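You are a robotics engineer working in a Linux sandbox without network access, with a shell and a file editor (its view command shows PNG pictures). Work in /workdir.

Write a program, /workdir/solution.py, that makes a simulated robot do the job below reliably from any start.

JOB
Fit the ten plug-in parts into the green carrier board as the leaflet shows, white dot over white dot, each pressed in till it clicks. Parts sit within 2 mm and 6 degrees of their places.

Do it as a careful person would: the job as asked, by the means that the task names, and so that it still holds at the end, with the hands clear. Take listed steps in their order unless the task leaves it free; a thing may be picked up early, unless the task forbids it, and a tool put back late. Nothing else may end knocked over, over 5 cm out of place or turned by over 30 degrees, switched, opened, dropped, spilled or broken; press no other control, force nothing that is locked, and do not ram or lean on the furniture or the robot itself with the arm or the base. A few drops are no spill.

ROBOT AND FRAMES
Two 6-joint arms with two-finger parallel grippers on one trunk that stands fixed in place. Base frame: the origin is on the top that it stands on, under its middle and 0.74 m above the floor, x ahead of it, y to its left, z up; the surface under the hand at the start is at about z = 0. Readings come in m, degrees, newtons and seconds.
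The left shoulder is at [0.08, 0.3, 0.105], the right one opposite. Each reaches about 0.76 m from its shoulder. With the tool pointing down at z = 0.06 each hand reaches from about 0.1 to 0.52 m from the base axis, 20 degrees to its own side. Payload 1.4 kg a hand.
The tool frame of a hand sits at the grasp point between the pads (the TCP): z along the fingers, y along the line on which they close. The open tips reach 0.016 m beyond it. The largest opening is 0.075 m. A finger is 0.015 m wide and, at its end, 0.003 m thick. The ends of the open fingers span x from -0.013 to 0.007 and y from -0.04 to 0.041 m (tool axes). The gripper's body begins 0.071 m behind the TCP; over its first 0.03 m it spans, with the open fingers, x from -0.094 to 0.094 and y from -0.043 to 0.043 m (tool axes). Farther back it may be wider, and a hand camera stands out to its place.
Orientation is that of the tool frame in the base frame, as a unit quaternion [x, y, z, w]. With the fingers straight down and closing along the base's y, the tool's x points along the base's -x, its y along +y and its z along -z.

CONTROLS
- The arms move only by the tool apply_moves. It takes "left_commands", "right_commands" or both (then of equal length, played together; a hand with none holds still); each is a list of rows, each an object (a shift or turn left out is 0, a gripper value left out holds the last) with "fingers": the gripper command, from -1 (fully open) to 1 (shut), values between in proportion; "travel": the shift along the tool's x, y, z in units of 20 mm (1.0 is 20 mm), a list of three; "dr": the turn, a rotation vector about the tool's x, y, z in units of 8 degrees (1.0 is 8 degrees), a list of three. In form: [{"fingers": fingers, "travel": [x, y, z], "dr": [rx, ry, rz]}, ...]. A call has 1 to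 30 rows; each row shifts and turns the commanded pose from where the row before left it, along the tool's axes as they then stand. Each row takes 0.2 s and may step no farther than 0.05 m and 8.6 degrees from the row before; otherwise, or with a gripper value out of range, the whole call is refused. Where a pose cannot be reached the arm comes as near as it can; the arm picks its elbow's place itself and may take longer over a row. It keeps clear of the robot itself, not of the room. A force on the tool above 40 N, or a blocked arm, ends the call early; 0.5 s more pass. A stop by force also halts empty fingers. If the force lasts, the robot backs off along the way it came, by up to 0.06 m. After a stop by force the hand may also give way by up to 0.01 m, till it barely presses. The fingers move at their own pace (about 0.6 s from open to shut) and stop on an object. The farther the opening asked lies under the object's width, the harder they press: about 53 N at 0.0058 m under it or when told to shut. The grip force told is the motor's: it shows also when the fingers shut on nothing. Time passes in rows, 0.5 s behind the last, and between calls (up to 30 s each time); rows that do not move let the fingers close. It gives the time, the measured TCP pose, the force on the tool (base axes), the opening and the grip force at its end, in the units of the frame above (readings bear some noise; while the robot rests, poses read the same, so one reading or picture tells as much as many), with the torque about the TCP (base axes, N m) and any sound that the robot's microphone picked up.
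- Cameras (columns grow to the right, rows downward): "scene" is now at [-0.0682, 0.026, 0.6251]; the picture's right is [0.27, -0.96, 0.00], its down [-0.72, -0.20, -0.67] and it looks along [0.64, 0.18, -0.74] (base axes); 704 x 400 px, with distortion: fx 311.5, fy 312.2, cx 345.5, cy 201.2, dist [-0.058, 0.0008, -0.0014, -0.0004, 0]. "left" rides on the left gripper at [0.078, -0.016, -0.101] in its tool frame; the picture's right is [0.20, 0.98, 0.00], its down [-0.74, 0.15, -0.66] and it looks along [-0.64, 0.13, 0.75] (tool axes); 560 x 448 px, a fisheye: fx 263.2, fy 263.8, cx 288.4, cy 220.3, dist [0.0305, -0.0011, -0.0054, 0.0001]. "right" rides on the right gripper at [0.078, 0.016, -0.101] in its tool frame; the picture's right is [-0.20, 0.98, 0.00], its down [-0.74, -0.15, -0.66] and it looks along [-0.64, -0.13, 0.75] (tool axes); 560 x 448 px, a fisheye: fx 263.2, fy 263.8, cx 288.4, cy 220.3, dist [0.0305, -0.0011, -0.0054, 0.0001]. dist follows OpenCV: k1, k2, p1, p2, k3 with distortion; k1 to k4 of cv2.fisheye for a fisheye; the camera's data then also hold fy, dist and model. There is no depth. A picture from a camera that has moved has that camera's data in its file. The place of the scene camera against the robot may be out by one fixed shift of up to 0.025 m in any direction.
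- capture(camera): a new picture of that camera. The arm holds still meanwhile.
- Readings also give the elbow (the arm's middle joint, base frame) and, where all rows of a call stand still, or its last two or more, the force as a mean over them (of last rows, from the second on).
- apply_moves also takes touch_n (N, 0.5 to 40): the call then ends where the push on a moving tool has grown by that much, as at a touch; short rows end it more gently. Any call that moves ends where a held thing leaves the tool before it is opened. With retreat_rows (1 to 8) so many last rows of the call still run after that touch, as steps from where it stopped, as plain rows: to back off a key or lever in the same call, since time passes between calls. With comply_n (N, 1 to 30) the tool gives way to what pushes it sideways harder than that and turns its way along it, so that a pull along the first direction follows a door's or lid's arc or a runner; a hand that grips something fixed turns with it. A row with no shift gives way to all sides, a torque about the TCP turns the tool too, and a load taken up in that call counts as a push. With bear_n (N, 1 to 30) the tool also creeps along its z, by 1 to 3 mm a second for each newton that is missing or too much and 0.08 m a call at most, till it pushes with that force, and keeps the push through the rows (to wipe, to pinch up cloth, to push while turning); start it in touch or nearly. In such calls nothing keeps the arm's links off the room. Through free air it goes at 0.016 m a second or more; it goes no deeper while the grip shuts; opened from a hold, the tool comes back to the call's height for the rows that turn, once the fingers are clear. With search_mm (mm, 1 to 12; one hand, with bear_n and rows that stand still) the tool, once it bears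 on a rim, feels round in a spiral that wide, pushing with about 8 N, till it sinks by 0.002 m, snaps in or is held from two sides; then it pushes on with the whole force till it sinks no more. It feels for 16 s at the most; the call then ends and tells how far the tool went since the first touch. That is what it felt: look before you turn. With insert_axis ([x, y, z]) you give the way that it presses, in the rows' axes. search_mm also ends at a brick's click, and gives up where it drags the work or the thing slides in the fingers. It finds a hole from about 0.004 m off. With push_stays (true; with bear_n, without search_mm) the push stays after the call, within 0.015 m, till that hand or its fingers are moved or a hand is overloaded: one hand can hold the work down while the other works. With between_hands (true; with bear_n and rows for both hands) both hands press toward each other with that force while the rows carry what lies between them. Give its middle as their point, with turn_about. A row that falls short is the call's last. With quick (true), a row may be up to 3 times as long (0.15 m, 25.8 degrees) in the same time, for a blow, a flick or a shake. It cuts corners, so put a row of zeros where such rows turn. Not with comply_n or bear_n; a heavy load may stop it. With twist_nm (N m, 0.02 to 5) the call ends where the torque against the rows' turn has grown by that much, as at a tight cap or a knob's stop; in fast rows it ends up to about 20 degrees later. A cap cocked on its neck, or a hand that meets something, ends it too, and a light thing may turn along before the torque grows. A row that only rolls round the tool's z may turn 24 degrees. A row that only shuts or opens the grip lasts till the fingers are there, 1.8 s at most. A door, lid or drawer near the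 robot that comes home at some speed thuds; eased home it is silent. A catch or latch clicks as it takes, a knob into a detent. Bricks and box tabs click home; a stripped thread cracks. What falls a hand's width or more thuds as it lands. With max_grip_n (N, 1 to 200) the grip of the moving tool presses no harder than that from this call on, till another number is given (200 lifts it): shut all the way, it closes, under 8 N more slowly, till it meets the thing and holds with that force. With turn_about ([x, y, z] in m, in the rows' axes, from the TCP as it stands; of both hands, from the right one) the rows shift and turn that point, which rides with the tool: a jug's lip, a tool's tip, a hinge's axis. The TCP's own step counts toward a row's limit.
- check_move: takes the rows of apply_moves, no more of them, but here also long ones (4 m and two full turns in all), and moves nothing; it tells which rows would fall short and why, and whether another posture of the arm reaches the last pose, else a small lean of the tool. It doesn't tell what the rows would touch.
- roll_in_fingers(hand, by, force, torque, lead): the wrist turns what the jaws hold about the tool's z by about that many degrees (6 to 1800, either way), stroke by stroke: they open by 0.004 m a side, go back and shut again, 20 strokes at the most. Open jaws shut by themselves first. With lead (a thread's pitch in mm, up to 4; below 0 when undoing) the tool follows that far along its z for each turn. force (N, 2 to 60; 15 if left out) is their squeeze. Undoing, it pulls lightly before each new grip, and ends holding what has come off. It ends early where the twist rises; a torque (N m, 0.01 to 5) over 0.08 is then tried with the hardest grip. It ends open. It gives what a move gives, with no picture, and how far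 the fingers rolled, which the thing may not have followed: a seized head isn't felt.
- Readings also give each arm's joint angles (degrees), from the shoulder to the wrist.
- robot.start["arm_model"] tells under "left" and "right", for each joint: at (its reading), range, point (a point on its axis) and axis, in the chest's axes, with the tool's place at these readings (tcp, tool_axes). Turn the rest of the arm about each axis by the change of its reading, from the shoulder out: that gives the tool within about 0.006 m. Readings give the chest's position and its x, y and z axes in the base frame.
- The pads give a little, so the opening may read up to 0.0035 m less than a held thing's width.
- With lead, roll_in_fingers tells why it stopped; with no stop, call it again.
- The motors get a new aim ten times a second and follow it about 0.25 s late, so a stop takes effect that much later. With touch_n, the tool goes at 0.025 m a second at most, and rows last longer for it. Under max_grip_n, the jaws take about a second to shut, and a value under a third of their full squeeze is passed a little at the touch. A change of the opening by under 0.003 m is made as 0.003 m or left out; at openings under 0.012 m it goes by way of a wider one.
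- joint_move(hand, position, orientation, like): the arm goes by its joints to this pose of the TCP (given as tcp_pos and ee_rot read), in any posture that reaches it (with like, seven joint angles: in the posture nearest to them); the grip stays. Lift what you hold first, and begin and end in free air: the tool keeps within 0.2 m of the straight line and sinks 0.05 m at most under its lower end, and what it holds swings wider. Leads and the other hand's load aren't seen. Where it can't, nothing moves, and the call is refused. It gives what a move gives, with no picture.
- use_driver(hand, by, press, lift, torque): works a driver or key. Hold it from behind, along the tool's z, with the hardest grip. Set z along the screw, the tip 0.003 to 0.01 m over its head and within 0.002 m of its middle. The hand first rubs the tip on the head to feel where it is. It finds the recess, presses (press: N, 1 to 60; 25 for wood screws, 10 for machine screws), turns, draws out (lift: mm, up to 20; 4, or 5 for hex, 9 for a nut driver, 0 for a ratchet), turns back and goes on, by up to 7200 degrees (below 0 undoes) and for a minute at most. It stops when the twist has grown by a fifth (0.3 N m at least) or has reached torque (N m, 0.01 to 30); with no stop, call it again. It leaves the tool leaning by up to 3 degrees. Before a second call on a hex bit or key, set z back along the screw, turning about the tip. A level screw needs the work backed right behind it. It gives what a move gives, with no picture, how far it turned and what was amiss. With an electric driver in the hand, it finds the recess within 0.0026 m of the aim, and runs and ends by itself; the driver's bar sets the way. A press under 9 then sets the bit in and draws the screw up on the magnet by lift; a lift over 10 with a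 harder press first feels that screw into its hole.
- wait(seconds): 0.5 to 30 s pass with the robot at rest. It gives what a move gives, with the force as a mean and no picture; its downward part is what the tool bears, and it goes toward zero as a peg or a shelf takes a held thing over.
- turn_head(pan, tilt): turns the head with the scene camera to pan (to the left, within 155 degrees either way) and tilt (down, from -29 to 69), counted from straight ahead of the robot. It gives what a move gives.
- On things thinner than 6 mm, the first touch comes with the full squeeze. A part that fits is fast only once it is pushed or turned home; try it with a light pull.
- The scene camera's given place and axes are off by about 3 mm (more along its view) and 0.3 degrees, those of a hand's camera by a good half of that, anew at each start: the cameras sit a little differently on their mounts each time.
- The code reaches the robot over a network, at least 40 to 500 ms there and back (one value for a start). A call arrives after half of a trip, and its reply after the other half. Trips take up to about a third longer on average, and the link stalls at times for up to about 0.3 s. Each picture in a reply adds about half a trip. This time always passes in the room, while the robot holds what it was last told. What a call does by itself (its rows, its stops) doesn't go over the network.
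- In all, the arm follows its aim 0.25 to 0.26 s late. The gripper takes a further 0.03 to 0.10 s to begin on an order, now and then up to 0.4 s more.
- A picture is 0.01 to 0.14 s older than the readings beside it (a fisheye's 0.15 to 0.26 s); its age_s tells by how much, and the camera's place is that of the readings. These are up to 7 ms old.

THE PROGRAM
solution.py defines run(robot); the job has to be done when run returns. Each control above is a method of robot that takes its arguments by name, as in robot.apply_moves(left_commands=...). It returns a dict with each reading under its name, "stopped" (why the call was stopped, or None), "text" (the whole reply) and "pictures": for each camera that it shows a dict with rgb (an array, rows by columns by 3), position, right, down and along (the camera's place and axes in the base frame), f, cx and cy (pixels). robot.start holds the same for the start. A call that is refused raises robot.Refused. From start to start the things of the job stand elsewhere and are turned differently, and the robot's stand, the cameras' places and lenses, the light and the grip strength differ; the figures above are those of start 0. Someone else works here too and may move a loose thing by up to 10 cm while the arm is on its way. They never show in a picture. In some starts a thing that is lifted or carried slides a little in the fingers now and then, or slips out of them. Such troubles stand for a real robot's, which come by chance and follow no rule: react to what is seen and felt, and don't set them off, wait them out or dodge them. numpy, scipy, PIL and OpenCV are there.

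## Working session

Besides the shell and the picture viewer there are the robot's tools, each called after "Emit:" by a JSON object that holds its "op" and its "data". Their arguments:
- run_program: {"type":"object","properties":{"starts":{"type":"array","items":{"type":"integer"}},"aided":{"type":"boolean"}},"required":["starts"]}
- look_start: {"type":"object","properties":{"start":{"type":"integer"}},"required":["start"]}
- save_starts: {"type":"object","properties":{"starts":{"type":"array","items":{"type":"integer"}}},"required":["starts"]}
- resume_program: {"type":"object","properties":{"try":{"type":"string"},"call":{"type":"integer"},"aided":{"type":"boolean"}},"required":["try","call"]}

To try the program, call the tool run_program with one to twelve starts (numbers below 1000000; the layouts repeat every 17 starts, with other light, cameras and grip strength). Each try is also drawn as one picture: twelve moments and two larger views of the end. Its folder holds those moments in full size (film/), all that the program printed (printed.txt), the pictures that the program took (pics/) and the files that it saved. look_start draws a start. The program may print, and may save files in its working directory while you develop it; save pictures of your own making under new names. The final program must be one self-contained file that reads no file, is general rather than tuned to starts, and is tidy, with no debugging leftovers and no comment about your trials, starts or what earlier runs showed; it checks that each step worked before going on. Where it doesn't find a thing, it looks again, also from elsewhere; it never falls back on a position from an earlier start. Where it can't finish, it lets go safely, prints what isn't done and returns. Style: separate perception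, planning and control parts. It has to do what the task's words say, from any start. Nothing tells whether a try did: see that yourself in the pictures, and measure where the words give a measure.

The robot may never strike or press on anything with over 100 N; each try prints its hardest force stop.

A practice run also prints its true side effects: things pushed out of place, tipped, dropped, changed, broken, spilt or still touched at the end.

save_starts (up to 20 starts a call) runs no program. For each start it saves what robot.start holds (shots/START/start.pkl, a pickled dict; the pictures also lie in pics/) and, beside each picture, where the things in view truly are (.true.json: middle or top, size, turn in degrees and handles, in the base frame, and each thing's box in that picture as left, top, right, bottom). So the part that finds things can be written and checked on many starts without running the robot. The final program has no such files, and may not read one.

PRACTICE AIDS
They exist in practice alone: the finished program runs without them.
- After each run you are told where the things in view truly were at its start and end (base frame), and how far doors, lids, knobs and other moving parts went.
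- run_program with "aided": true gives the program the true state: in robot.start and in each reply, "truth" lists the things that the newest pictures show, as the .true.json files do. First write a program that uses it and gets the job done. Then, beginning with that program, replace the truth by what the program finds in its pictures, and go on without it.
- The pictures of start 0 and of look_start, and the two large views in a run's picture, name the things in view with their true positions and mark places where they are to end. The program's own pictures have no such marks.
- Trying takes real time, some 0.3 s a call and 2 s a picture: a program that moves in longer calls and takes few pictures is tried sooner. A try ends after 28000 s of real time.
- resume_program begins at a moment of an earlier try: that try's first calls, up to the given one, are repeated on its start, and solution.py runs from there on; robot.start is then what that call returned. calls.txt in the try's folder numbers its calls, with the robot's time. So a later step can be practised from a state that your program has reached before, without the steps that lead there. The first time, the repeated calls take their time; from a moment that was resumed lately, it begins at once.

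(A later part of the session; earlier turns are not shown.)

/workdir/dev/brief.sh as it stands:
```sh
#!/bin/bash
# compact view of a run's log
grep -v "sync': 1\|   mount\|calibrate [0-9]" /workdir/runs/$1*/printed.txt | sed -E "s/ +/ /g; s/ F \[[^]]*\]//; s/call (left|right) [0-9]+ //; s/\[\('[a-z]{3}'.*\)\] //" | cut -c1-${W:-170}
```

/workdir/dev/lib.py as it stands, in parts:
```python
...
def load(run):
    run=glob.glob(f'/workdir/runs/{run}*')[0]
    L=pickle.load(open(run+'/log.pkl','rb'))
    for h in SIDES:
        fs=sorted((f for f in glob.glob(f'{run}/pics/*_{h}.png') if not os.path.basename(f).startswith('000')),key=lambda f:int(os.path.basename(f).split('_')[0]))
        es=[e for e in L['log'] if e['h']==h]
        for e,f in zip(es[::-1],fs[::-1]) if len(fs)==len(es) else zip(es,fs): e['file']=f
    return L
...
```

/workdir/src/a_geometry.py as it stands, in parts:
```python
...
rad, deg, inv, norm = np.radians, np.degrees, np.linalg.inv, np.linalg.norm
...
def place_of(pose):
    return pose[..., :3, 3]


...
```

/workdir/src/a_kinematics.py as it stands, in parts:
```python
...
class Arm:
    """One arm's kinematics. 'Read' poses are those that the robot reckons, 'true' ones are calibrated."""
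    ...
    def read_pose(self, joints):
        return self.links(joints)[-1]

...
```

View /workdir/tmp/ov.png

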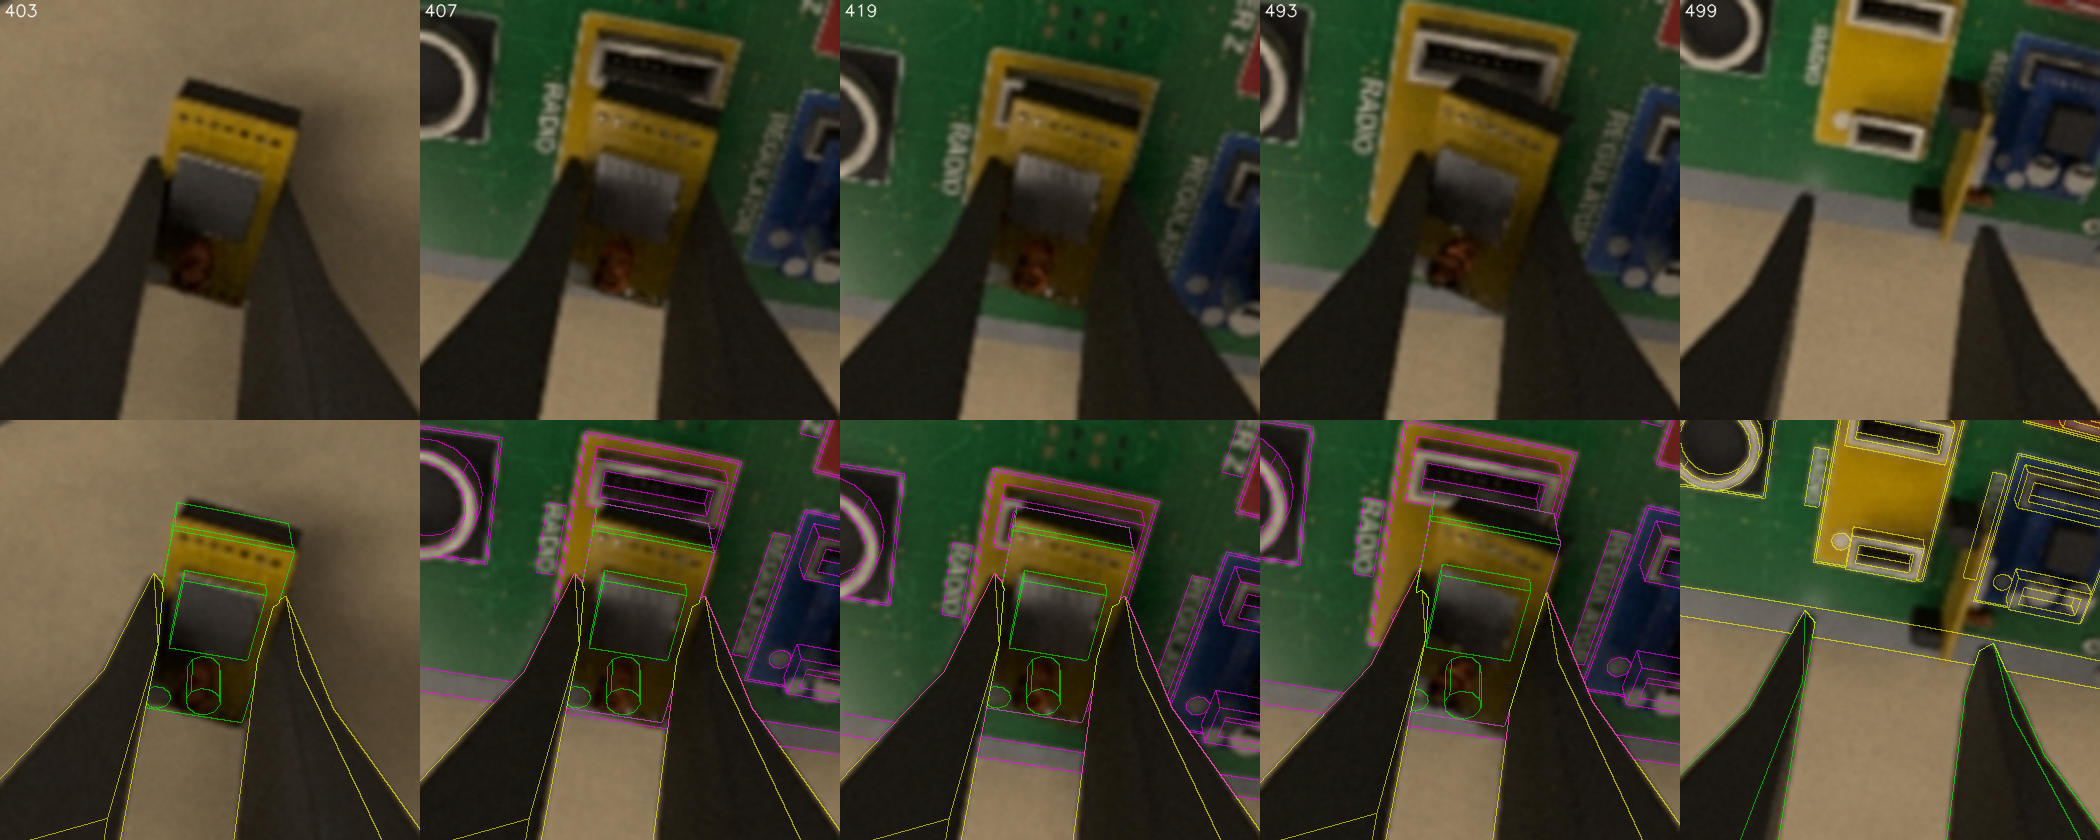

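```bash
cd /workdir; W=170 dev/brief.sh 027_start4 | awk -F'[][ ]' '$2>=570 && $2<=596' | head -22; echo; W=170 dev/brief.sh 027_start3 | awk -F'[][ ]' '$2>=312 && $2<=337 || $2>=425 && $2<=490' | head -50; cat src/a_kinematics.py
```

```text
[570 1154s] ===== 9 buzzer [ 236.8 -107.4 8.5]
[570 1154s] plan right 1.0 w 17.50 pitch 0 cant 0 final
[576 1172s] seen exactly buzzer 0.97 [ 235.8 -107.1 0. ] y-1.7 whole | vs truth [-0. 1. -0.] yaw 2 tilt 0/0
[576 1172s] plan right 1.0 w 17.50 pitch 0 cant 0 final
[581 1178s] trouble: the fingers don't get down to the part
[584 1180s] SETBACK the fingers don't get down to the part
[584 1180s] ===== 9 buzzer [ 235.8 -107.1 8.6]
[584 1180s] plan right 7.0 w 17.50 pitch 0 cant 0 final
[587 1184s] seen exactly buzzer 0.96 [ 235.5 -106.9 0. ] y-12.9 whole | vs truth [-0. 1. -0.] yaw -9 tilt 0/0
[587 1184s] plan right 7.0 w 17.50 pitch 0 cant 0 final
[592 1189s] trouble: the fingers don't get down to the part
[595 1192s] SETBACK the fingers don't get down to the part
[595 1192s] ===== 9 buzzer [ 235.5 -106.9 8.6]
[595 1192s] plan right 12.0 w 17.50 pitch 0 cant 0 final

[317 614s] seen exactly buzzer 0.97 [202.9 -59.5 0. ] y74.7 whole | vs truth [-1. 2. -0.] yaw 15 tilt 0/0
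[317 614s] plan right 1.0 w 17.50 pitch 0 cant 0 final
[322 620s] trouble: the fingers don't get down to the part
[325 623s] SETBACK the fingers don't get down to the part
[325 623s] ===== 9 buzzer [202.9 -59.5 8.5]
[325 623s] plan right 7.0 w 17.50 pitch 0 cant 0 final
[328 627s] seen exactly buzzer 0.95 [203.1 -59.1 0. ] y-1.9 whole | vs truth [-1. 2. -0.] yaw -2 tilt 0/0
[328 627s] plan right 7.0 w 17.50 pitch 0 cant 0 final
[333 634s] trouble: the fingers don't get down to the part
[336 637s] SETBACK the fingers don't get down to the part
[336 637s] ===== 9 buzzer [203.1 -59.1 8.6]
[336 637s] plan right 12.0 w 17.50 pitch 0 cant 0 final
[425 781s] ===== 7 relay [164.5 54. 9. ]
[425 781s] plan right 101.0 w 25.00 pitch 0 cant 0 [113.7 -69.2 9. ] y30.0 up [0. 1. 0.]
[431 804s] seen exactly relay 0.93 [155.1 50.4 9. ] y114.8 whole | vs truth [-2. 2. 0.] yaw -0 tilt 90/90
[431 804s] plan right 101.0 w 25.00 pitch 0 cant 0 [193.8 -69.2 9. ] y30.0 up [0. 1. 0.]
[436 812s] trouble: the fingers don't get down to the part
[439 815s] SETBACK the fingers don't get down to the part
[439 815s] ===== 7 relay [166.4 55.7 9. ]
[439 815s] plan right 12.0 w 24.00 pitch 0 cant 0 [189.2 -73.8 9. ] y60.0 up [0. 1. 0.]
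[442 822s] seen exactly relay 0.93 [157.1 48.7 9. ] y114.6 whole | vs truth [ 0. -0. 0.] yaw -0 tilt 90/90
[442 822s] plan right 12.0 w 24.00 pitch 0 cant 0 [189.2 -73.8 9. ] y60.0 up [0. 1. 0.]
[447 829s] trouble: the fingers don't get down to the part
[450 832s] SETBACK the fingers don't get down to the part
[450 832s] ===== 7 relay [168.4 53.9 9. ]
[450 832s] plan left 100.0 w 25.00 pitch 0 cant 0 [113.7 -69.2 9. ] y30.0 up [0. 1. 0.]
[456 856s] seen exactly relay 0.93 [156.2 45.8 9. ] y115.9 whole | vs truth [-1. -3. 0.] yaw 1 tilt 90/90
[456 856s] plan left 100.0 w 25.00 pitch 0 cant 0 [113.7 -69.2 9. ] y30.0 up [0. 1. 0.]
[460 862s] grasped w 24.00 N 53.70 off [-0.6 0.6 0.2 0. -0. -0. ]
[462 863s] in hand p 0.80 [0.2 0.1 0.2] | vs truth [ 0. -2. 0.] yaw 1 tilt 90/90
[464 869s] in hand same (0.77, 0, 0) | vs truth [-1. -2. 1.] yaw 0 tilt 90/91
[469 876s] ===== 7 relay [120. -80. 9.]
[469 876s] plan right 35.0 w 24.00 pitch 48 cant 0 [120. -80. 0.] y-90.0 up [0. 0. 1.]
[475 900s] seen exactly relay 0.92 [113.4 -65.2 9. ] y29.0 whole | vs truth [-3. 3. -0.] yaw -1 tilt 90/90
[475 900s] plan right 35.0 w 24.00 pitch 48 cant 0 [119.5 -76.1 0. ] y-150.0 up [0. 0. 1.]
[478 906s] {} [122.9 -89.5 16.1] w 39.60 stopped in row 3 (right hand): the force on the tool passed its limit at 40 N (the readings are from after the stop); the command
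[478 906s] trouble: stopped in row 3 (right hand): the force on the tool passed its limit at 40 N (the readings are from after the stop); the commanded pose is now the me
[482 910s] SETBACK stopped in row 3 (right hand): the force on the tool passed its limit at 40 N (the readings are from after the stop); the commanded pose is now the mea
[482 910s] ===== 7 relay [119.5 -76.1 9. ]
[482 910s] plan right 18.0 w 24.00 pitch -36 cant 0 [119.5 -76.1 0. ] y-150.0 up [0. 0. 1.]
[487 930s] seen exactly relay 0.80 [115.4 -66.5 9. ] y30.5 whole | vs truth [-0. 2. 0.] yaw 0 tilt 90/90
[487 930s] plan right 18.0 w 24.00 pitch -35 cant 0 [121.7 -77.3 0. ] y-150.0 up [0. 0. 1.]
real 471 waiting 369 cpu 85 MB 302 calls 700 sim 1285.2
# =============================================================================
# MODELS: the arms
# =============================================================================

SIDES = {"left": -1, "right": 1}
JOINT_LIMITS = rad([[-148, 173], [-88, 118], [2, 175], [-88, 88], [2, 178], [-118, 118]])
UPPER_ARM, FOREARM, ELBOW_BEND = 0.264, np.hypot(0.06, 0.245), np.arctan2(0.06, 0.245)
WRIST_TO_TCP = np.array([0.044, 0.0, 0.1663])
TIP = 0.0163              # how far the fingertips reach beyond the TCP
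FULL_OPENING = 0.075
WRIST_SAG = rad([0, 0, 0, 0.77, 0, 0])   # how far the wrist gives under a hand that is held out level


def tool_at(at, yaw, pitch=0.0):
    """Fingers down, the camera on the side away from yaw; a pitch above 0 lowers the camera."""
    return spin(Z, yaw, at) @ spin(Y, np.pi - pitch)


def pitch_of(tool):
    return np.arctan2(-tool[..., Z, X], -tool[..., Z, Z])


class Arm:
    """One arm's kinematics. 'Read' poses are those that the robot reckons, 'true' ones are calibrated."""

    def __init__(self, name):
        self.name, self.side = name, SIDES[name]
        self.foot = np.array([0.06, -0.3 * self.side, 0.105])
        right = unit([-self.side * 0.203, 0.979, 0])
        along = unit(np.cross(right, np.cross([-0.643, -self.side * 0.133, 0.754], right)))
        self.mount = frame(np.array([right, np.cross(along, right), along]).T, (0.078, self.side * 0.016, -0.101))
        self.base_error, self.joint_errors, self.tool_error = np.eye(4), np.zeros(6), np.eye(4)

    def links(self, joints):
        """The frames of the shoulder, the elbow, the two wrist joints and the tool."""
        q = np.moveaxis(joints, -1, 0)
        shoulder = spin(Z, self.side * q[0], self.foot) @ spin(Y, q[1], (0.02, 0, 0))
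        elbow = shoulder @ spin(Y, q[2], (0, 0, UPPER_ARM))
        wrist = elbow @ spin(Y, q[3], (-0.06, 0, 0.245))
        roll = wrist @ spin(X, self.side * (q[4] - np.pi / 2), (0, 0, 0.074)) @ spin(Z, self.side * q[5])
        return shoulder, elbow, wrist, roll, roll @ shift(*WRIST_TO_TCP)

    def read_pose(self, joints):
        return self.links(joints)[-1]

    def _misreading(self, joints):
        return self.joint_errors + WRIST_SAG * np.sin(joints[..., 1:4].sum(-1, keepdims=True))

    def true_links(self, joints):
        *links, tool = self.links(joints + self._misreading(joints))
        return [self.base_error @ link for link in (*links, tool @ self.tool_error)]

    def true_pose(self, joints):
        return self.true_links(joints)[-1]

    def read_joints(self, pose):
        """The joint angles for a read pose, whatever their limits; NaN where it is too far."""
        x, y, z = np.moveaxis(place_of(pose) - pose[..., :3, :3] @ WRIST_TO_TCP - self.foot, -1, 0)
        yaw = np.arctan2(y, x)
        turn = spin(Z, -yaw) @ pose
        pitch = np.arctan2(turn[..., X, Z], turn[..., Z, Z]) % (2 * np.pi)
        out, up = np.hypot(x, y) - 0.02 - 0.074 * np.sin(pitch), z - 0.074 * np.cos(pitch)
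        cosine = (out ** 2 + up ** 2 - UPPER_ARM ** 2 - FOREARM ** 2) / (2 * UPPER_ARM * FOREARM)
        bend = np.arccos(np.where(np.abs(cosine) < 0.97, cosine, np.nan))
        shoulder = np.arctan2(out, up) - np.arctan2(FOREARM * np.sin(bend), UPPER_ARM + FOREARM * cosine)
        return np.stack([self.side * yaw, shoulder, bend + ELBOW_BEND, pitch - shoulder - bend - ELBOW_BEND,
                         np.pi / 2 - self.side * np.arcsin(np.clip(turn[..., Y, Z], -1, 1)),
                         self.side * np.arctan2(turn[..., Y, X], turn[..., Y, Y])], -1)

    def joints_for(self, pose):
        """The joint readings at which the tool truly has this pose."""
        joints = self.read_joints(inv(self.base_error) @ pose @ inv(self.tool_error))
        return joints - self._misreading(joints - self.joint_errors)

    def posture(self, swing, reach, height, roll=0.0):
        """Joint angles with the fingers about down, at some reach from the arm's foot."""
        joints = self.read_joints(tool_at((self.foot[X] + reach, self.foot[Y], height), 0))
        return within_limits(joints + (swing, 0, 0, 0, 0, roll))


def limit_margin(joints):
    return np.nan_to_num(np.minimum(joints - JOINT_LIMITS[:, 0], JOINT_LIMITS[:, 1] - joints).min(-1), nan=-1.0)


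def within_limits(joints, margin=rad(2)):
    return np.clip(joints, JOINT_LIMITS[:, 0] + margin, JOINT_LIMITS[:, 1] - margin)
```

```bash
cd /workdir/dev; python -c "
from lib import *
for run,lo,hi in (('027_start3',312,337),('027_start3',428,480),('027_start4',572,596)):
    L=load(run); print(run)
    for m in L['moves']:
        if lo<=m['n']<=hi and len(m['path']):
            a=Arm(m['h']); e=m['end']; g=m['path'][-1]
            print(m['n'],m['h'][0],len(m['path']),'q',deg(g).round(),'end-goal',deg(e-g).round(1),'aim-goal',deg(m['aim']-g).round(1),'mm',((place_of(a.read_pose(e))-place_of(a.read_pose(g)))*1000).round(1),m['known'])
"
```

```text
027_start3
313 l 40 q [-80.  -2. 100.  81.  90.   0.] end-goal [ 0.  -0.1  0.2 -0.3  0.4  0. ] aim-goal [-0.3 -0.7  0.2  0.6  0.   0.4] mm [-0.8  0.7 -0.5] True
316 r 43 q [ 66.   9. 108.  59.  90. -25.] end-goal [ 0.4 -0.4  2.  -1.6 -0.1  0.3] aim-goal [ 0.2  0.7  0.2 -0.6  0.   0.4] mm [-3.6 -2.4 -6.5] True
319 r 1 q [ 66.  10. 108.  58.  90. -26.] end-goal [ 0.6  0.1  2.1 -0.8 -0.1  0.4] aim-goal [-0.3  0.7 -0.6  0.6  0.  -0.5] mm [-6.3 -5.5 -8.8] True
320 r 2 q [ 66.  12. 112.  52.  90. -26.] end-goal [ 0.   0.2  1.7 -1.4 -0.1 -0. ] aim-goal [-0.3  0.7  0.2 -0.6  0.  -0.5] mm [-2.  -3.8 -7.6] True
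321 r 1 q [ 66.  12. 112.  52.  90. -26.] end-goal [ 0.1  0.1  1.8 -1.2 -0.1 -0. ] aim-goal [-0.  -0.7 -0.6  0.6  0.  -0. ] mm [-2.8 -4.6 -7.4] True
322 r 1 q [ 66.  12. 112.  52.  90. -26.] end-goal [ 0.3  0.2  1.8 -1.3  0.1  0.1] aim-goal [-0.   0.  -0.6  0.6  0.  -0. ] mm [-3.2 -4.1 -7.7] True
324 r 4 q [ 66.   9. 108.  60.  90. -26.] end-goal [ 0.2 -0.1  2.1 -1.5  0.   0.1] aim-goal [-0.  -0.7 -0.6  0.6  0.  -0. ] mm [-2.7 -4.  -8.4] True
327 r 8 q [ 69.   7. 111.  58.  90. -52.] end-goal [ 0.2 -0.2  1.7 -1.6  0.1 -0.1] aim-goal [ 0.2 -0.7  0.2 -0.6  0.6 -0.5] mm [-1.4 -1.6 -6.2] True
330 r 1 q [ 69.   7. 111.  58.  90. -53.] end-goal [ 0.  -0.1  1.3 -0.8 -0.   0. ] aim-goal [-0.3  0.7 -0.6  0.6  0.  -0. ] mm [-1.6 -3.3 -5. ] True
331 r 3 q [ 69.   9. 116.  51.  90. -52.] end-goal [ 0.2  0.5  1.6 -1.6 -0.   0. ] aim-goal [-0.   0.7  0.2 -0.6  0.  -0. ] mm [-2.1 -2.4 -8.6] True
332 r 1 q [ 69.   9. 116.  51.  90. -52.] end-goal [ 0.1 -0.   1.5 -1.3  0.   0. ] aim-goal [-0.3 -0.7 -0.6  0.6  0.  -0. ] mm [-1.4 -3.  -5.9] True
333 r 1 q [ 69.   9. 116.  51.  90. -52.] end-goal [ 0.2  0.1  1.5 -1.2 -0.   0. ] aim-goal [-0.   0.  -0.6  0.6  0.   0. ] mm [-2.2 -2.9 -6.2] True
335 r 4 q [ 69.   6. 111.  59.  90. -53.] end-goal [ 0.  -0.3  1.9 -1.2 -0.   0. ] aim-goal [-0.  -0.7 -0.6  0.6  0.  -0. ] mm [-1.8 -4.6 -6.9] True
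027_start3
430 r 49 q [ 80.  28.  83.  64.  90. -41.] end-goal [ 0.5 -0.3  1.5 -1.2  0.1  0.5] aim-goal [ 0.2  0.7  0.2 -0.6  0.   0.4] mm [-3.6 -1.6 -4.7] True
433 r 1 q [ 79.  29.  82.  64.  90. -37.] end-goal [ 0.3 -0.3  2.3 -0.9 -0.   0.2] aim-goal [-0.3  0.7 -0.6  0.6  0.   0.4] mm [-3.3 -7.  -7.9] True
434 r 2 q [ 80.  31.  87.  58.  90. -37.] end-goal [ 0.3  0.1  1.1 -1.   0.1  0.4] aim-goal [-0.3  0.7  0.2 -0.6  0.  -0.5] mm [-2.6 -1.5 -5. ] True
435 r 1 q [ 80.  31.  87.  58.  90. -37.] end-goal [ 0.3  0.   1.1 -0.8 -0.   0.2] aim-goal [-0.3  0.  -0.6  0.6  0.  -0.5] mm [-2.3 -1.7 -4.6] True
436 r 1 q [ 80.  31.  87.  58.  90. -37.] end-goal [ 0.3  0.   1.1 -0.8 -0.   0.2] aim-goal [-0.3  0.  -0.6  0.6  0.  -0.5] mm [-2.6 -1.9 -4.8] True
438 r 4 q [ 80.  29.  82.  65.  90. -37.] end-goal [ 0.1 -0.1  2.7 -2.1  0.1  0.1] aim-goal [-0.  -0.7 -0.6  0.6  0.  -0. ] mm [ -1.2  -4.3 -11.2] True
441 r 22 q [70. 29. 83. 64. 89. 44.] end-goal [ 0.2 -0.3  2.1 -1.6 -0.2  0.3] aim-goal [-0.3 -0.  -0.2 -0.  -0.6  0.4] mm [-3.2 -2.4 -7.3] True
444 r 1 q [70. 28. 84. 64. 89. 44.] end-goal [ 0.2 -0.1  1.5 -0.9  0.2 -0.2] aim-goal [-0.3  0.  -0.6  0.6  0.6 -0.5] mm [-1.8 -3.2 -5.5] True
445 r 2 q [70. 30. 89. 58. 89. 44.] end-goal [ 0.2 -0.2  1.4 -1.2 -0.2  0.4] aim-goal [-0.3  0.7  0.2 -0.6 -0.6  0.4] mm [-2.3 -1.3 -4.6] True
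446 r 1 q [70. 30. 89. 58. 89. 44.] end-goal [ 0.1 -0.1  1.3 -1.   0.2 -0.2] aim-goal [-0.3  0.7 -0.6  0.6  0.6 -0.5] mm [-1.4 -2.6 -4.7] True
447 r 1 q [70. 30. 89. 58. 89. 44.] end-goal [ 0.1 -0.1  1.4 -1.  -0.3  0.2] aim-goal [-0.3  0.7 -0.6  0.6 -0.6  0.4] mm [-2.7 -2.1 -5.1] True
449 r 4 q [70. 28. 83. 65. 89. 44.] end-goal [-0.   0.1  2.2 -1.6  0.1 -0.1] aim-goal [-0.  -0.7 -0.6  0.6  0.  -0. ] mm [ -0.8  -4.  -10. ] True
452 r 47 q [-80.  -2. 100.  81.  90.   0.] end-goal [-0.1  0.1  0.5 -0.9  0.8 -0.7] aim-goal [-0.3 -0.7  0.2 -0.   0.  -0.5] mm [-2.9 -2.4 -2.8] True
455 l 42 q [ 67.   9. 111.  58.  88.   6.] end-goal [-0.3 -0.2  0.   0.1 -0.1  0. ] aim-goal [-0.   0.7  0.2 -0.6  0.   0. ] mm [1.2 0.7 0.7] True
458 l 1 q [ 67.  10. 111.  58.  88.   7.] end-goal [-0.1  0.1  0.1  0.  -0.1 -0.1] aim-goal [ 0.2  0.7 -0.2 -0.6  0.   0.5] mm [ 0.   0.8 -0.8] True
459 l 3 q [ 67.  12. 115.  51.  88.   8.] end-goal [ 0.  -0.2  0.1  0.  -0.1 -0. ] aim-goal [ 0.2  0.7  0.2 -0.6  0.   0. ] mm [-0.4  0.4  0.5] True
461 l 3 q [ 67.  10. 110.  58.  88.   8.] end-goal [-0.1  0.3 -0.3 -0.   0.  -0.2] aim-goal [-0.  -0.7 -0.6  0.6  0.   0. ] mm [ 1.2 -0.8 -0.4] True
463 l 20 q [ 88.  29.  84.  65.  89. -58.] end-goal [-0.2 -0.2  0.3 -0.1 -0.1  0. ] aim-goal [ 0.2  0.7 -0.6  0.6  0.  -0.4] mm [ 1.1  1.2 -0.3] True
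465 l 3 q [ 88.  30.  89.  60.  89. -58.] end-goal [-0.2  0.3 -0.7  0.5 -0.1  0.1] aim-goal [-0.   0.7  0.2 -0.6  0.   0. ] mm [ 1.3 -0.9  1. ] True
466 l 1 q [ 88.  31.  90.  58.  89. -57.] end-goal [-0.1  0.1 -1.   0.9  0.1  0.1] aim-goal [ 0.2  0.7  0.2 -0.6  0.   0. ] mm [ 0.9 -1.6  3.8] True
468 l 4 q [ 88.  29.  83.  66.  89. -57.] end-goal [-0.2  0.   0.4 -0.3  0.  -0.1] aim-goal [-0.  -0.7 -0.6  0.6  0.  -0. ] mm [ 1.1  1.1 -1.9] True
471 l 51 q [-80.  -2. 100.  81.  90.   0.] end-goal [-0.2 -0.2  0.1 -0.   0.1 -0.1] aim-goal [-0.3 -0.7  0.2 -0.   0.   0.4] mm [-1.2 -0.3  0.3] True
474 r 43 q [ 51. -32. 138.  48.  45. -61.] end-goal [-0.4 -0.5  0.8  0.2  0.3 -0.3] aim-goal [-0.  -0.   0.2 -0.6 -0.  -0. ] mm [-0.3 -3.7 -3.9] True
477 r 5 q [ 53. -30. 150.  31.  46. -58.] end-goal [-0.3  0.7  0.9 -0.4  0.3 -0.7] aim-goal [ 0.2  0.7  0.2 -0.6  0.5  0.4] mm [ 0.1 -3.1 -7.3] True
027_start4
572 l 32 q [-80.  -2. 100.  81.  90.   0.] end-goal [ 0.1 -0.1  0.  -0.4  0.1  0.1] aim-goal [-0.3 -0.7  0.2 -0.6 -0.6 -0.5] mm [0.6 1.4 0.1] True
575 r 40 q [ 51.   9. 111.  64.  90. -42.] end-goal [ 0.5 -0.5 -0.7  0.6 -1.   0.7] aim-goal [-0.   0.7  0.2 -0.6  0.   0. ] mm [-3.5  4.4  4.4] True
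578 r 1 q [ 51.   9. 111.  63.  90. -41.] end-goal [ 0.3 -0.3 -0.7  0.6 -0.6  0.6] aim-goal [-0.3  0.7  0.2 -0.6  0.6 -0.4] mm [-1.7  3.1  3.6] True
579 r 3 q [ 51.  11. 116.  57.  90. -41.] end-goal [ 0.7 -0.1 -0.8  0.5 -0.6  0.6] aim-goal [-0.   0.7  0.2 -0.6  0.6 -0.4] mm [-2.4  5.3  3.1] True
580 r 1 q [ 51.  11. 116.  57.  90. -41.] end-goal [ 0.5 -0.1 -0.6  0.1 -0.7  0.6] aim-goal [-0.3  0.   0.2 -0.6  0.6 -0.4] mm [-1.7  4.9  2.1] True
581 r 1 q [ 51.  11. 116.  57.  90. -41.] end-goal [ 0.5 -0.1 -0.6  0.1 -0.7  0.6] aim-goal [-0.3  0.   0.2 -0.6  0.6 -0.4] mm [-1.7  4.9  2. ] True
583 r 4 q [ 52.   8. 109.  66.  89. -41.] end-goal [ 0.4  0.1 -0.7  0.5 -0.2  0.6] aim-goal [-0.  -0.7 -0.6  0.6  0.   0. ] mm [-1.2  3.   2.5] True
586 r 9 q [ 54.   5. 115.  63.  90. -69.] end-goal [ 0.6 -0.5 -0.3  0.  -0.6  1.2] aim-goal [-0.   0.7  0.2 -0.6  0.   0. ] mm [-3.   4.1  3.1] True
589 r 1 q [ 54.   5. 116.  63.  90. -69.] end-goal [ 0.4 -0.3 -0.5  0.1 -0.5  1. ] aim-goal [-0.3  0.7  0.2 -0.6  0.6 -0.4] mm [-1.4  4.1  2.8] True
590 r 3 q [ 54.   7. 120.  56.  90. -69.] end-goal [ 0.4 -0.5 -0.3 -0.  -0.5  1.1] aim-goal [-0.3  0.7  0.2 -0.6  0.6 -0.4] mm [-1.9  4.   2.9] True
591 r 1 q [ 54.   7. 120.  56.  90. -69.] end-goal [ 0.5 -0.3 -0.3  0.1 -0.4  1. ] aim-goal [-0.3  0.7  0.2 -0.   0.6 -0.4] mm [-2.3  3.5  2.1] True
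592 r 1 q [ 54.   7. 120.  56.  90. -69.] end-goal [ 0.5 -0.3 -0.3  0.1 -0.4  1. ] aim-goal [-0.3  0.7  0.2 -0.   0.6 -0.4] mm [-2.3  3.5  2. ] True
594 r 4 q [ 55.   4. 113.  65.  89. -68.] end-goal [ 0.6 -0.1 -0.5  0.3 -0.3  0.9] aim-goal [-0.  -0.7 -0.6  0.6  0.   0. ] mm [-2.6  3.   2.2] True
```

```bash
cd /workdir; grep -c "MOVED" runs/02[3-7]*/printed.txt | grep -v ":0"; grep -h "MOVED" runs/02[3-7]*/printed.txt | cut -c1-170 | head; grep -l "left the tool" runs/*/printed.txt; echo; grep -h "in hand p" runs/02[5-7]*/printed.txt | sed -E 's/.*in hand p ([0-9.]+) \[([^]]*)\].*/\1 \2/' | awk '{m=sqrt($2*$2+$3*$3+$4*$4); if (m>1.5 || $1<0.6) print}' | head -20; cat src/a_geometry.py src/0_head.py
```

```text
runs/024_start13/printed.txt:1
runs/024_start20/printed.txt:1
runs/025_start0/printed.txt:2
runs/025_start13/printed.txt:2
runs/025_start2/printed.txt:2
runs/025_start5/printed.txt:2
runs/025_start7/printed.txt:3
runs/025_start8/printed.txt:1
runs/027_start0/printed.txt:3
runs/027_start1/printed.txt:2
runs/027_start2/printed.txt:2
runs/027_start3/printed.txt:1
runs/027_start4/printed.txt:3
runs/027_start8/printed.txt:1
[1203 1665s]    MOVED? (0.43, 0, 0) [(0.3, 0.69, 4248), (-0.3, 0.66, 4314), (0.7, 0.52, 4294), (-5.2, 0.42, 5445), (4.3, 0.4, 4814)]
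[787 1265s]    MOVED? (0.34, 0, 0) [(0.1, 0.86, 5270), (0.1, 0.85, 5270), (0.1, 0.85, 5265), (-6.7, 0.64, 7958), (0.1, 0.86, 5267)]
[298 532s]    MOVED? (0.38, 0, 0) [(0.0, 0.85, 3488), (-0.1, 0.85, 3491), (0.0, 0.85, 3496), (-5.2, 0.63, 4696)]
[407 761s]    MOVED? (0.31, 0, 0) [(-0.0, 0.71, 3477), (-0.0, 0.7, 3473), (0.0, 0.72, 3479), (-4.3, 0.57, 4233)]
[362 650s]    MOVED? (0.48, 0, 1) [(0.4, 0.72, 4293), (-0.4, 0.56, 4422), (0.7, 0.66, 4293), (-4.9, 0.39, 5407), (4.6, 0.47, 4926)]
[403 736s]    MOVED? (0.48, 0, 0) [(-0.6, 0.91, 1876), (-0.7, 0.91, 1879), (-0.6, 0.91, 1881), (-0.7, 0.9, 1892), (-0.5, 0.91, 1884)]
[339 696s]    MOVED? (0.5, 0, 1) [(-0.5, 0.75, 4805), (-0.6, 0.73, 4816), (-0.4, 0.77, 4802), (-6.0, 0.41, 6027)]
[395 779s]    MOVED? (0.5, 0, 0) [(0.0, 0.71, 3950), (-0.0, 0.73, 3967), (0.7, 0.62, 3919), (0.8, 0.4, 3925)]
[59 156s]    MOVED? (0.62, 3, 1) [(-0.4, 0.54, 7488), (-2.2, 0.43, 7969), (1.1, 0.53, 7442), (-5.4, 0.46, 8380), (4.2, 0.3, 7609)]
[423 855s]    MOVED? (0.46, 0, 0) [(-0.2, 0.74, 5264), (-0.3, 0.73, 5274), (0.2, 0.67, 5312), (-6.2, 0.47, 6398), (4.8, 0.3, 6021)]
runs/027_start4/printed.txt

0.71 -2.2 -0.  -1.3
0.50 -0.2 -0.2 -0.1
0.62 -2.3  0.6 -1.5
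0.51 -1.2 -1.8 -0.5
0.66 0.6 1.9 0.1
0.84 -1.3  0.1 -0.9
0.85  1.6 -0.5  1. 
0.58 -0.   0.1  0. 
0.91 1.6 0.1 0.8
0.64 -1.8  0.5 -1.2
0.52 -0.8 -0.1 -0.5
0.74 1.2 0.7 0.6
0.68 -1.5 -0.  -0.9
0.59 0.2 0.  0.1
0.53 -0.7  0.2 -0.5
0.91 1.6 0.1 0.8
0.83 1.3 0.1 0.8
0.59  0.  -0.1  0. 
0.82 -1.5 -0.  -0.9
# =============================================================================
# GEOMETRY
# =============================================================================

rad, deg, inv, norm = np.radians, np.degrees, np.linalg.inv, np.linalg.norm
MM = 0.001
X, Y, Z = range(3)
UP = np.array([0.0, 0.0, 1.0])


def frame(rotation=np.eye(3), at=(0, 0, 0)):
    pose = np.eye(4)
    pose[:3, :3], pose[:3, 3] = rotation, at
    return pose


def shift(x, y, z):
    return frame(at=(x, y, z))


def spin(axis, angle, at=(0, 0, 0)):
    """A frame turned about one of the axes; many frames for many angles."""
    pose = np.zeros(np.shape(angle) + (4, 4))
    i, j = (axis + 1) % 3, (axis + 2) % 3
    pose[..., axis, axis] = pose[..., 3, 3] = 1
    pose[..., i, i] = pose[..., j, j] = np.cos(angle)
    pose[..., j, i], pose[..., i, j], pose[..., :3, 3] = np.sin(angle), -np.sin(angle), at
    return pose


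def place_of(pose):
    return pose[..., :3, 3]


def carry(pose, points):
    """Points taken from a frame into its parent; one set of them for each of many frames."""
    offset = place_of(pose) if pose.ndim == 2 else place_of(pose)[..., None, :]
    return np.asarray(points, float) @ np.swapaxes(pose[..., :3, :3], -1, -2) + offset


def nudge(pose, twist):
    """The pose after a shift and a turn in its own axes."""
    return pose @ frame(cv2.Rodrigues(np.asarray(twist[3:], float))[0], twist[:3])


def twist_between(a, b):
    step = inv(a) @ b
    return np.concatenate([place_of(step), Rotation.from_matrix(step[..., :3, :3]).as_rotvec()], -1)


def blend(a, b, share):
    return nudge(a, twist_between(a, b) * share)


def gap_between(a, b):
    """The distance and the angle between two poses."""
    twist = twist_between(a, b)
    return norm(twist[:3]), norm(twist[3:])


def raised(pose, height):
    return shift(0, 0, height) @ pose


def along_sight(pose, eye, plane):
    """A pose moved along the line from an eye, till its origin lies in a frame's x-y plane."""
    sight = place_of(pose) - eye
    return shift(*sight * -place_of(inv(plane) @ pose)[Z] / (plane[:3, Z] @ sight)) @ pose


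def heading(pose):
    return np.arctan2(pose[1, 0], pose[0, 0])


def unit(vector):
    return np.asarray(vector, float) / norm(vector)


def span(a, b, spacing):
    return np.linspace(a, b, 2 + int(norm(np.subtract(a, b)) / spacing))
"""Fits the ten plug-in parts into the green carrier board."""

import itertools
import re
from collections import namedtuple
from contextlib import suppress
from functools import cached_property, lru_cache, partial

import cv2
import numpy as np
from scipy import sparse
from scipy.optimize import least_squares
from scipy.spatial import ConvexHull
from scipy.spatial.transform import Rotation
```

```bash
cd /workdir; cp -r src old/src_v5; cat dev/sub.py; cat build.py; cat dev/x_probe.py | head -30; python - <<'E'
import json,glob
f=glob.glob('/workdir/shots/0/pics/*scene*.true.json')[0]
print(json.dumps(json.load(open(f)))[:900])
E
```

```text
def sub(f,a,b):
    f='/workdir/src/'+f; s=open(f).read(); assert s.count(a)==1,(f,s.count(a),a); open(f,'w').write(s.replace(a,b))
def between(f,a,b,new):
    f='/workdir/src/'+f; s=open(f).read(); i=s.index(a); j=s.index(b,i) if b else len(s); open(f,'w').write(s[:i]+new+s[j:])
import glob, re, sys
parts=[open(f).read().strip('\n') for f in sorted(glob.glob('/workdir/src/*.py'))]
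text='\n\n\n'.join(parts)+'\n'
out='/workdir/solution.py'
if sys.argv[1]=='final':
    text=''.join(l for l in text.splitlines(True) if not l.rstrip().endswith('# DEBUG')).replace("except Setback as setback:","except Setback:")
    out=sys.argv[2] if len(sys.argv)>2 else out
else:
    text='import os; os.environ.setdefault("OPENBLAS_NUM_THREADS","1")\n'+text+open('/workdir/dev/debug.py').read()
    if len(sys.argv)>2: text+='\n'+open(sys.argv[2]).read()
open(out,'w').write(text)
compile(text,'solution','exec'); print(len(text.splitlines()),'lines')
def _probe(self):
    rng = np.random.default_rng(int(abs(self.robot.start['left_tcp_pos'][0]) * 1e4))
    for hand in self.hands.values():
        hand.sync()
        back = hand.arm.posture(hand.joints[0], *PARK[1:], hand.joints[5])
        hand.follow([*span(hand.joints, back, rad(5))[1:], *span(back, hand.arm.posture(*PARK), rad(6))[1:]])
    out = []
    _D.most = 5000
    for name, target, count in (('left', 'own', 330), ('right', 'other', 170), ('right', 'own', 100), ('right', 'trunk', 80)):
        hand, other = self.hands[name], self.other(self.hands[name]); arm = hand.arm
        other.follow(span(other.joints, other.arm.posture(*PARK), rad(6))[1:])
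        hand.follow(span(hand.joints, arm.posture(0, 0.25, 0.15), rad(6))[1:], 0.045); hand.sync()
        centre = {'own': arm.foot, 'other': other.arm.foot, 'trunk': np.array([-0.03, 0, 0])}[target]
        done = 0
        while done < count:
            az = rng.uniform(-1.5, 1.5) if target != 'other' else rng.uniform(-1.6, 0.5)
            z = rng.choice([0.018, 0.03, 0.05, 0.08, 0.12])
            turn = tool_at((0, 0, 0), rng.uniform(-np.pi, np.pi), rad(rng.uniform(-40, 50))) @ spin(X, rad(rng.uniform(-12, 12)))
            poses = np.array([shift(centre[0] + r * np.cos(az), centre[1] + r * np.sin(az), z) @ turn for r in np.arange(22)[::-1] * 0.008 + 0.04 + 0.03 * (target != 'own')])
            q = arm.read_joints(poses); ok = limit_margin(q) > rad(1.5)
            if not ok[:12].all(): continue
            n = len(ok) if ok.all() else ok.argmin(); poses, q = poses[:n], q[:n]
            lead = arm.read_pose(np.linspace(hand.joints, q[0], 9)[1:-1])
            rows = rows_through([hand.aim, *lead, *poses])
            try: text = self.robot.check_move(**{f"{name}_commands": rows})["text"]
            except self.robot.Refused as e: text = 'REFUSED ' + str(e)
            out.append(dict(h=name, target=target, q=q, text=text[:600], other=other.joints.copy())); done += 1
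    pickle.dump(out, open('probe.pkl', 'wb'))
Job.run = _probe
{"time_s": 0.0, "things": [{"name": "motor driver module", "centre": [0.454, 0.183, 0.011], "size": [0.028, 0.024, 0.021], "yaw": 81.0, "tilt": 0, "foot_top_z": [0.0, 0.021], "box": [332, 198, 345, 211]}, {"name": "motor driver module", "centre": [0.312, 0.427, 0.011], "size": [0.028, 0.024, 0.021], "yaw": -140.0, "tilt": 0, "foot_top_z": [0.0, 0.021], "box": [226, 219, 235, 231]}, {"name": "motor driver module", "centre": [0.205, -0.064, 0.011], "size": [0.028, 0.024, 0.021], "yaw": 59.0, "tilt": 0, "foot_top_z": [0.0, 0.021], "box": [412, 312, 431, 331]}, {"name": "regulator module", "centre": [0.136, 0.222, 0.01], "size": [0.034, 0.022, 0.02], "yaw": 90.0, "tilt": 0, "foot_top_z": [0.0, 0.02], "box": [265, 306, 285, 323]}, {"name": "processor module", "centre": [0.298, 0.009, 0.007], "size": [0.056, 0.026, 0.014], "yaw": 168.0, "tilt": 0, "foot_top_z": [0.0, 0.014], "box": [383, 260, 
```

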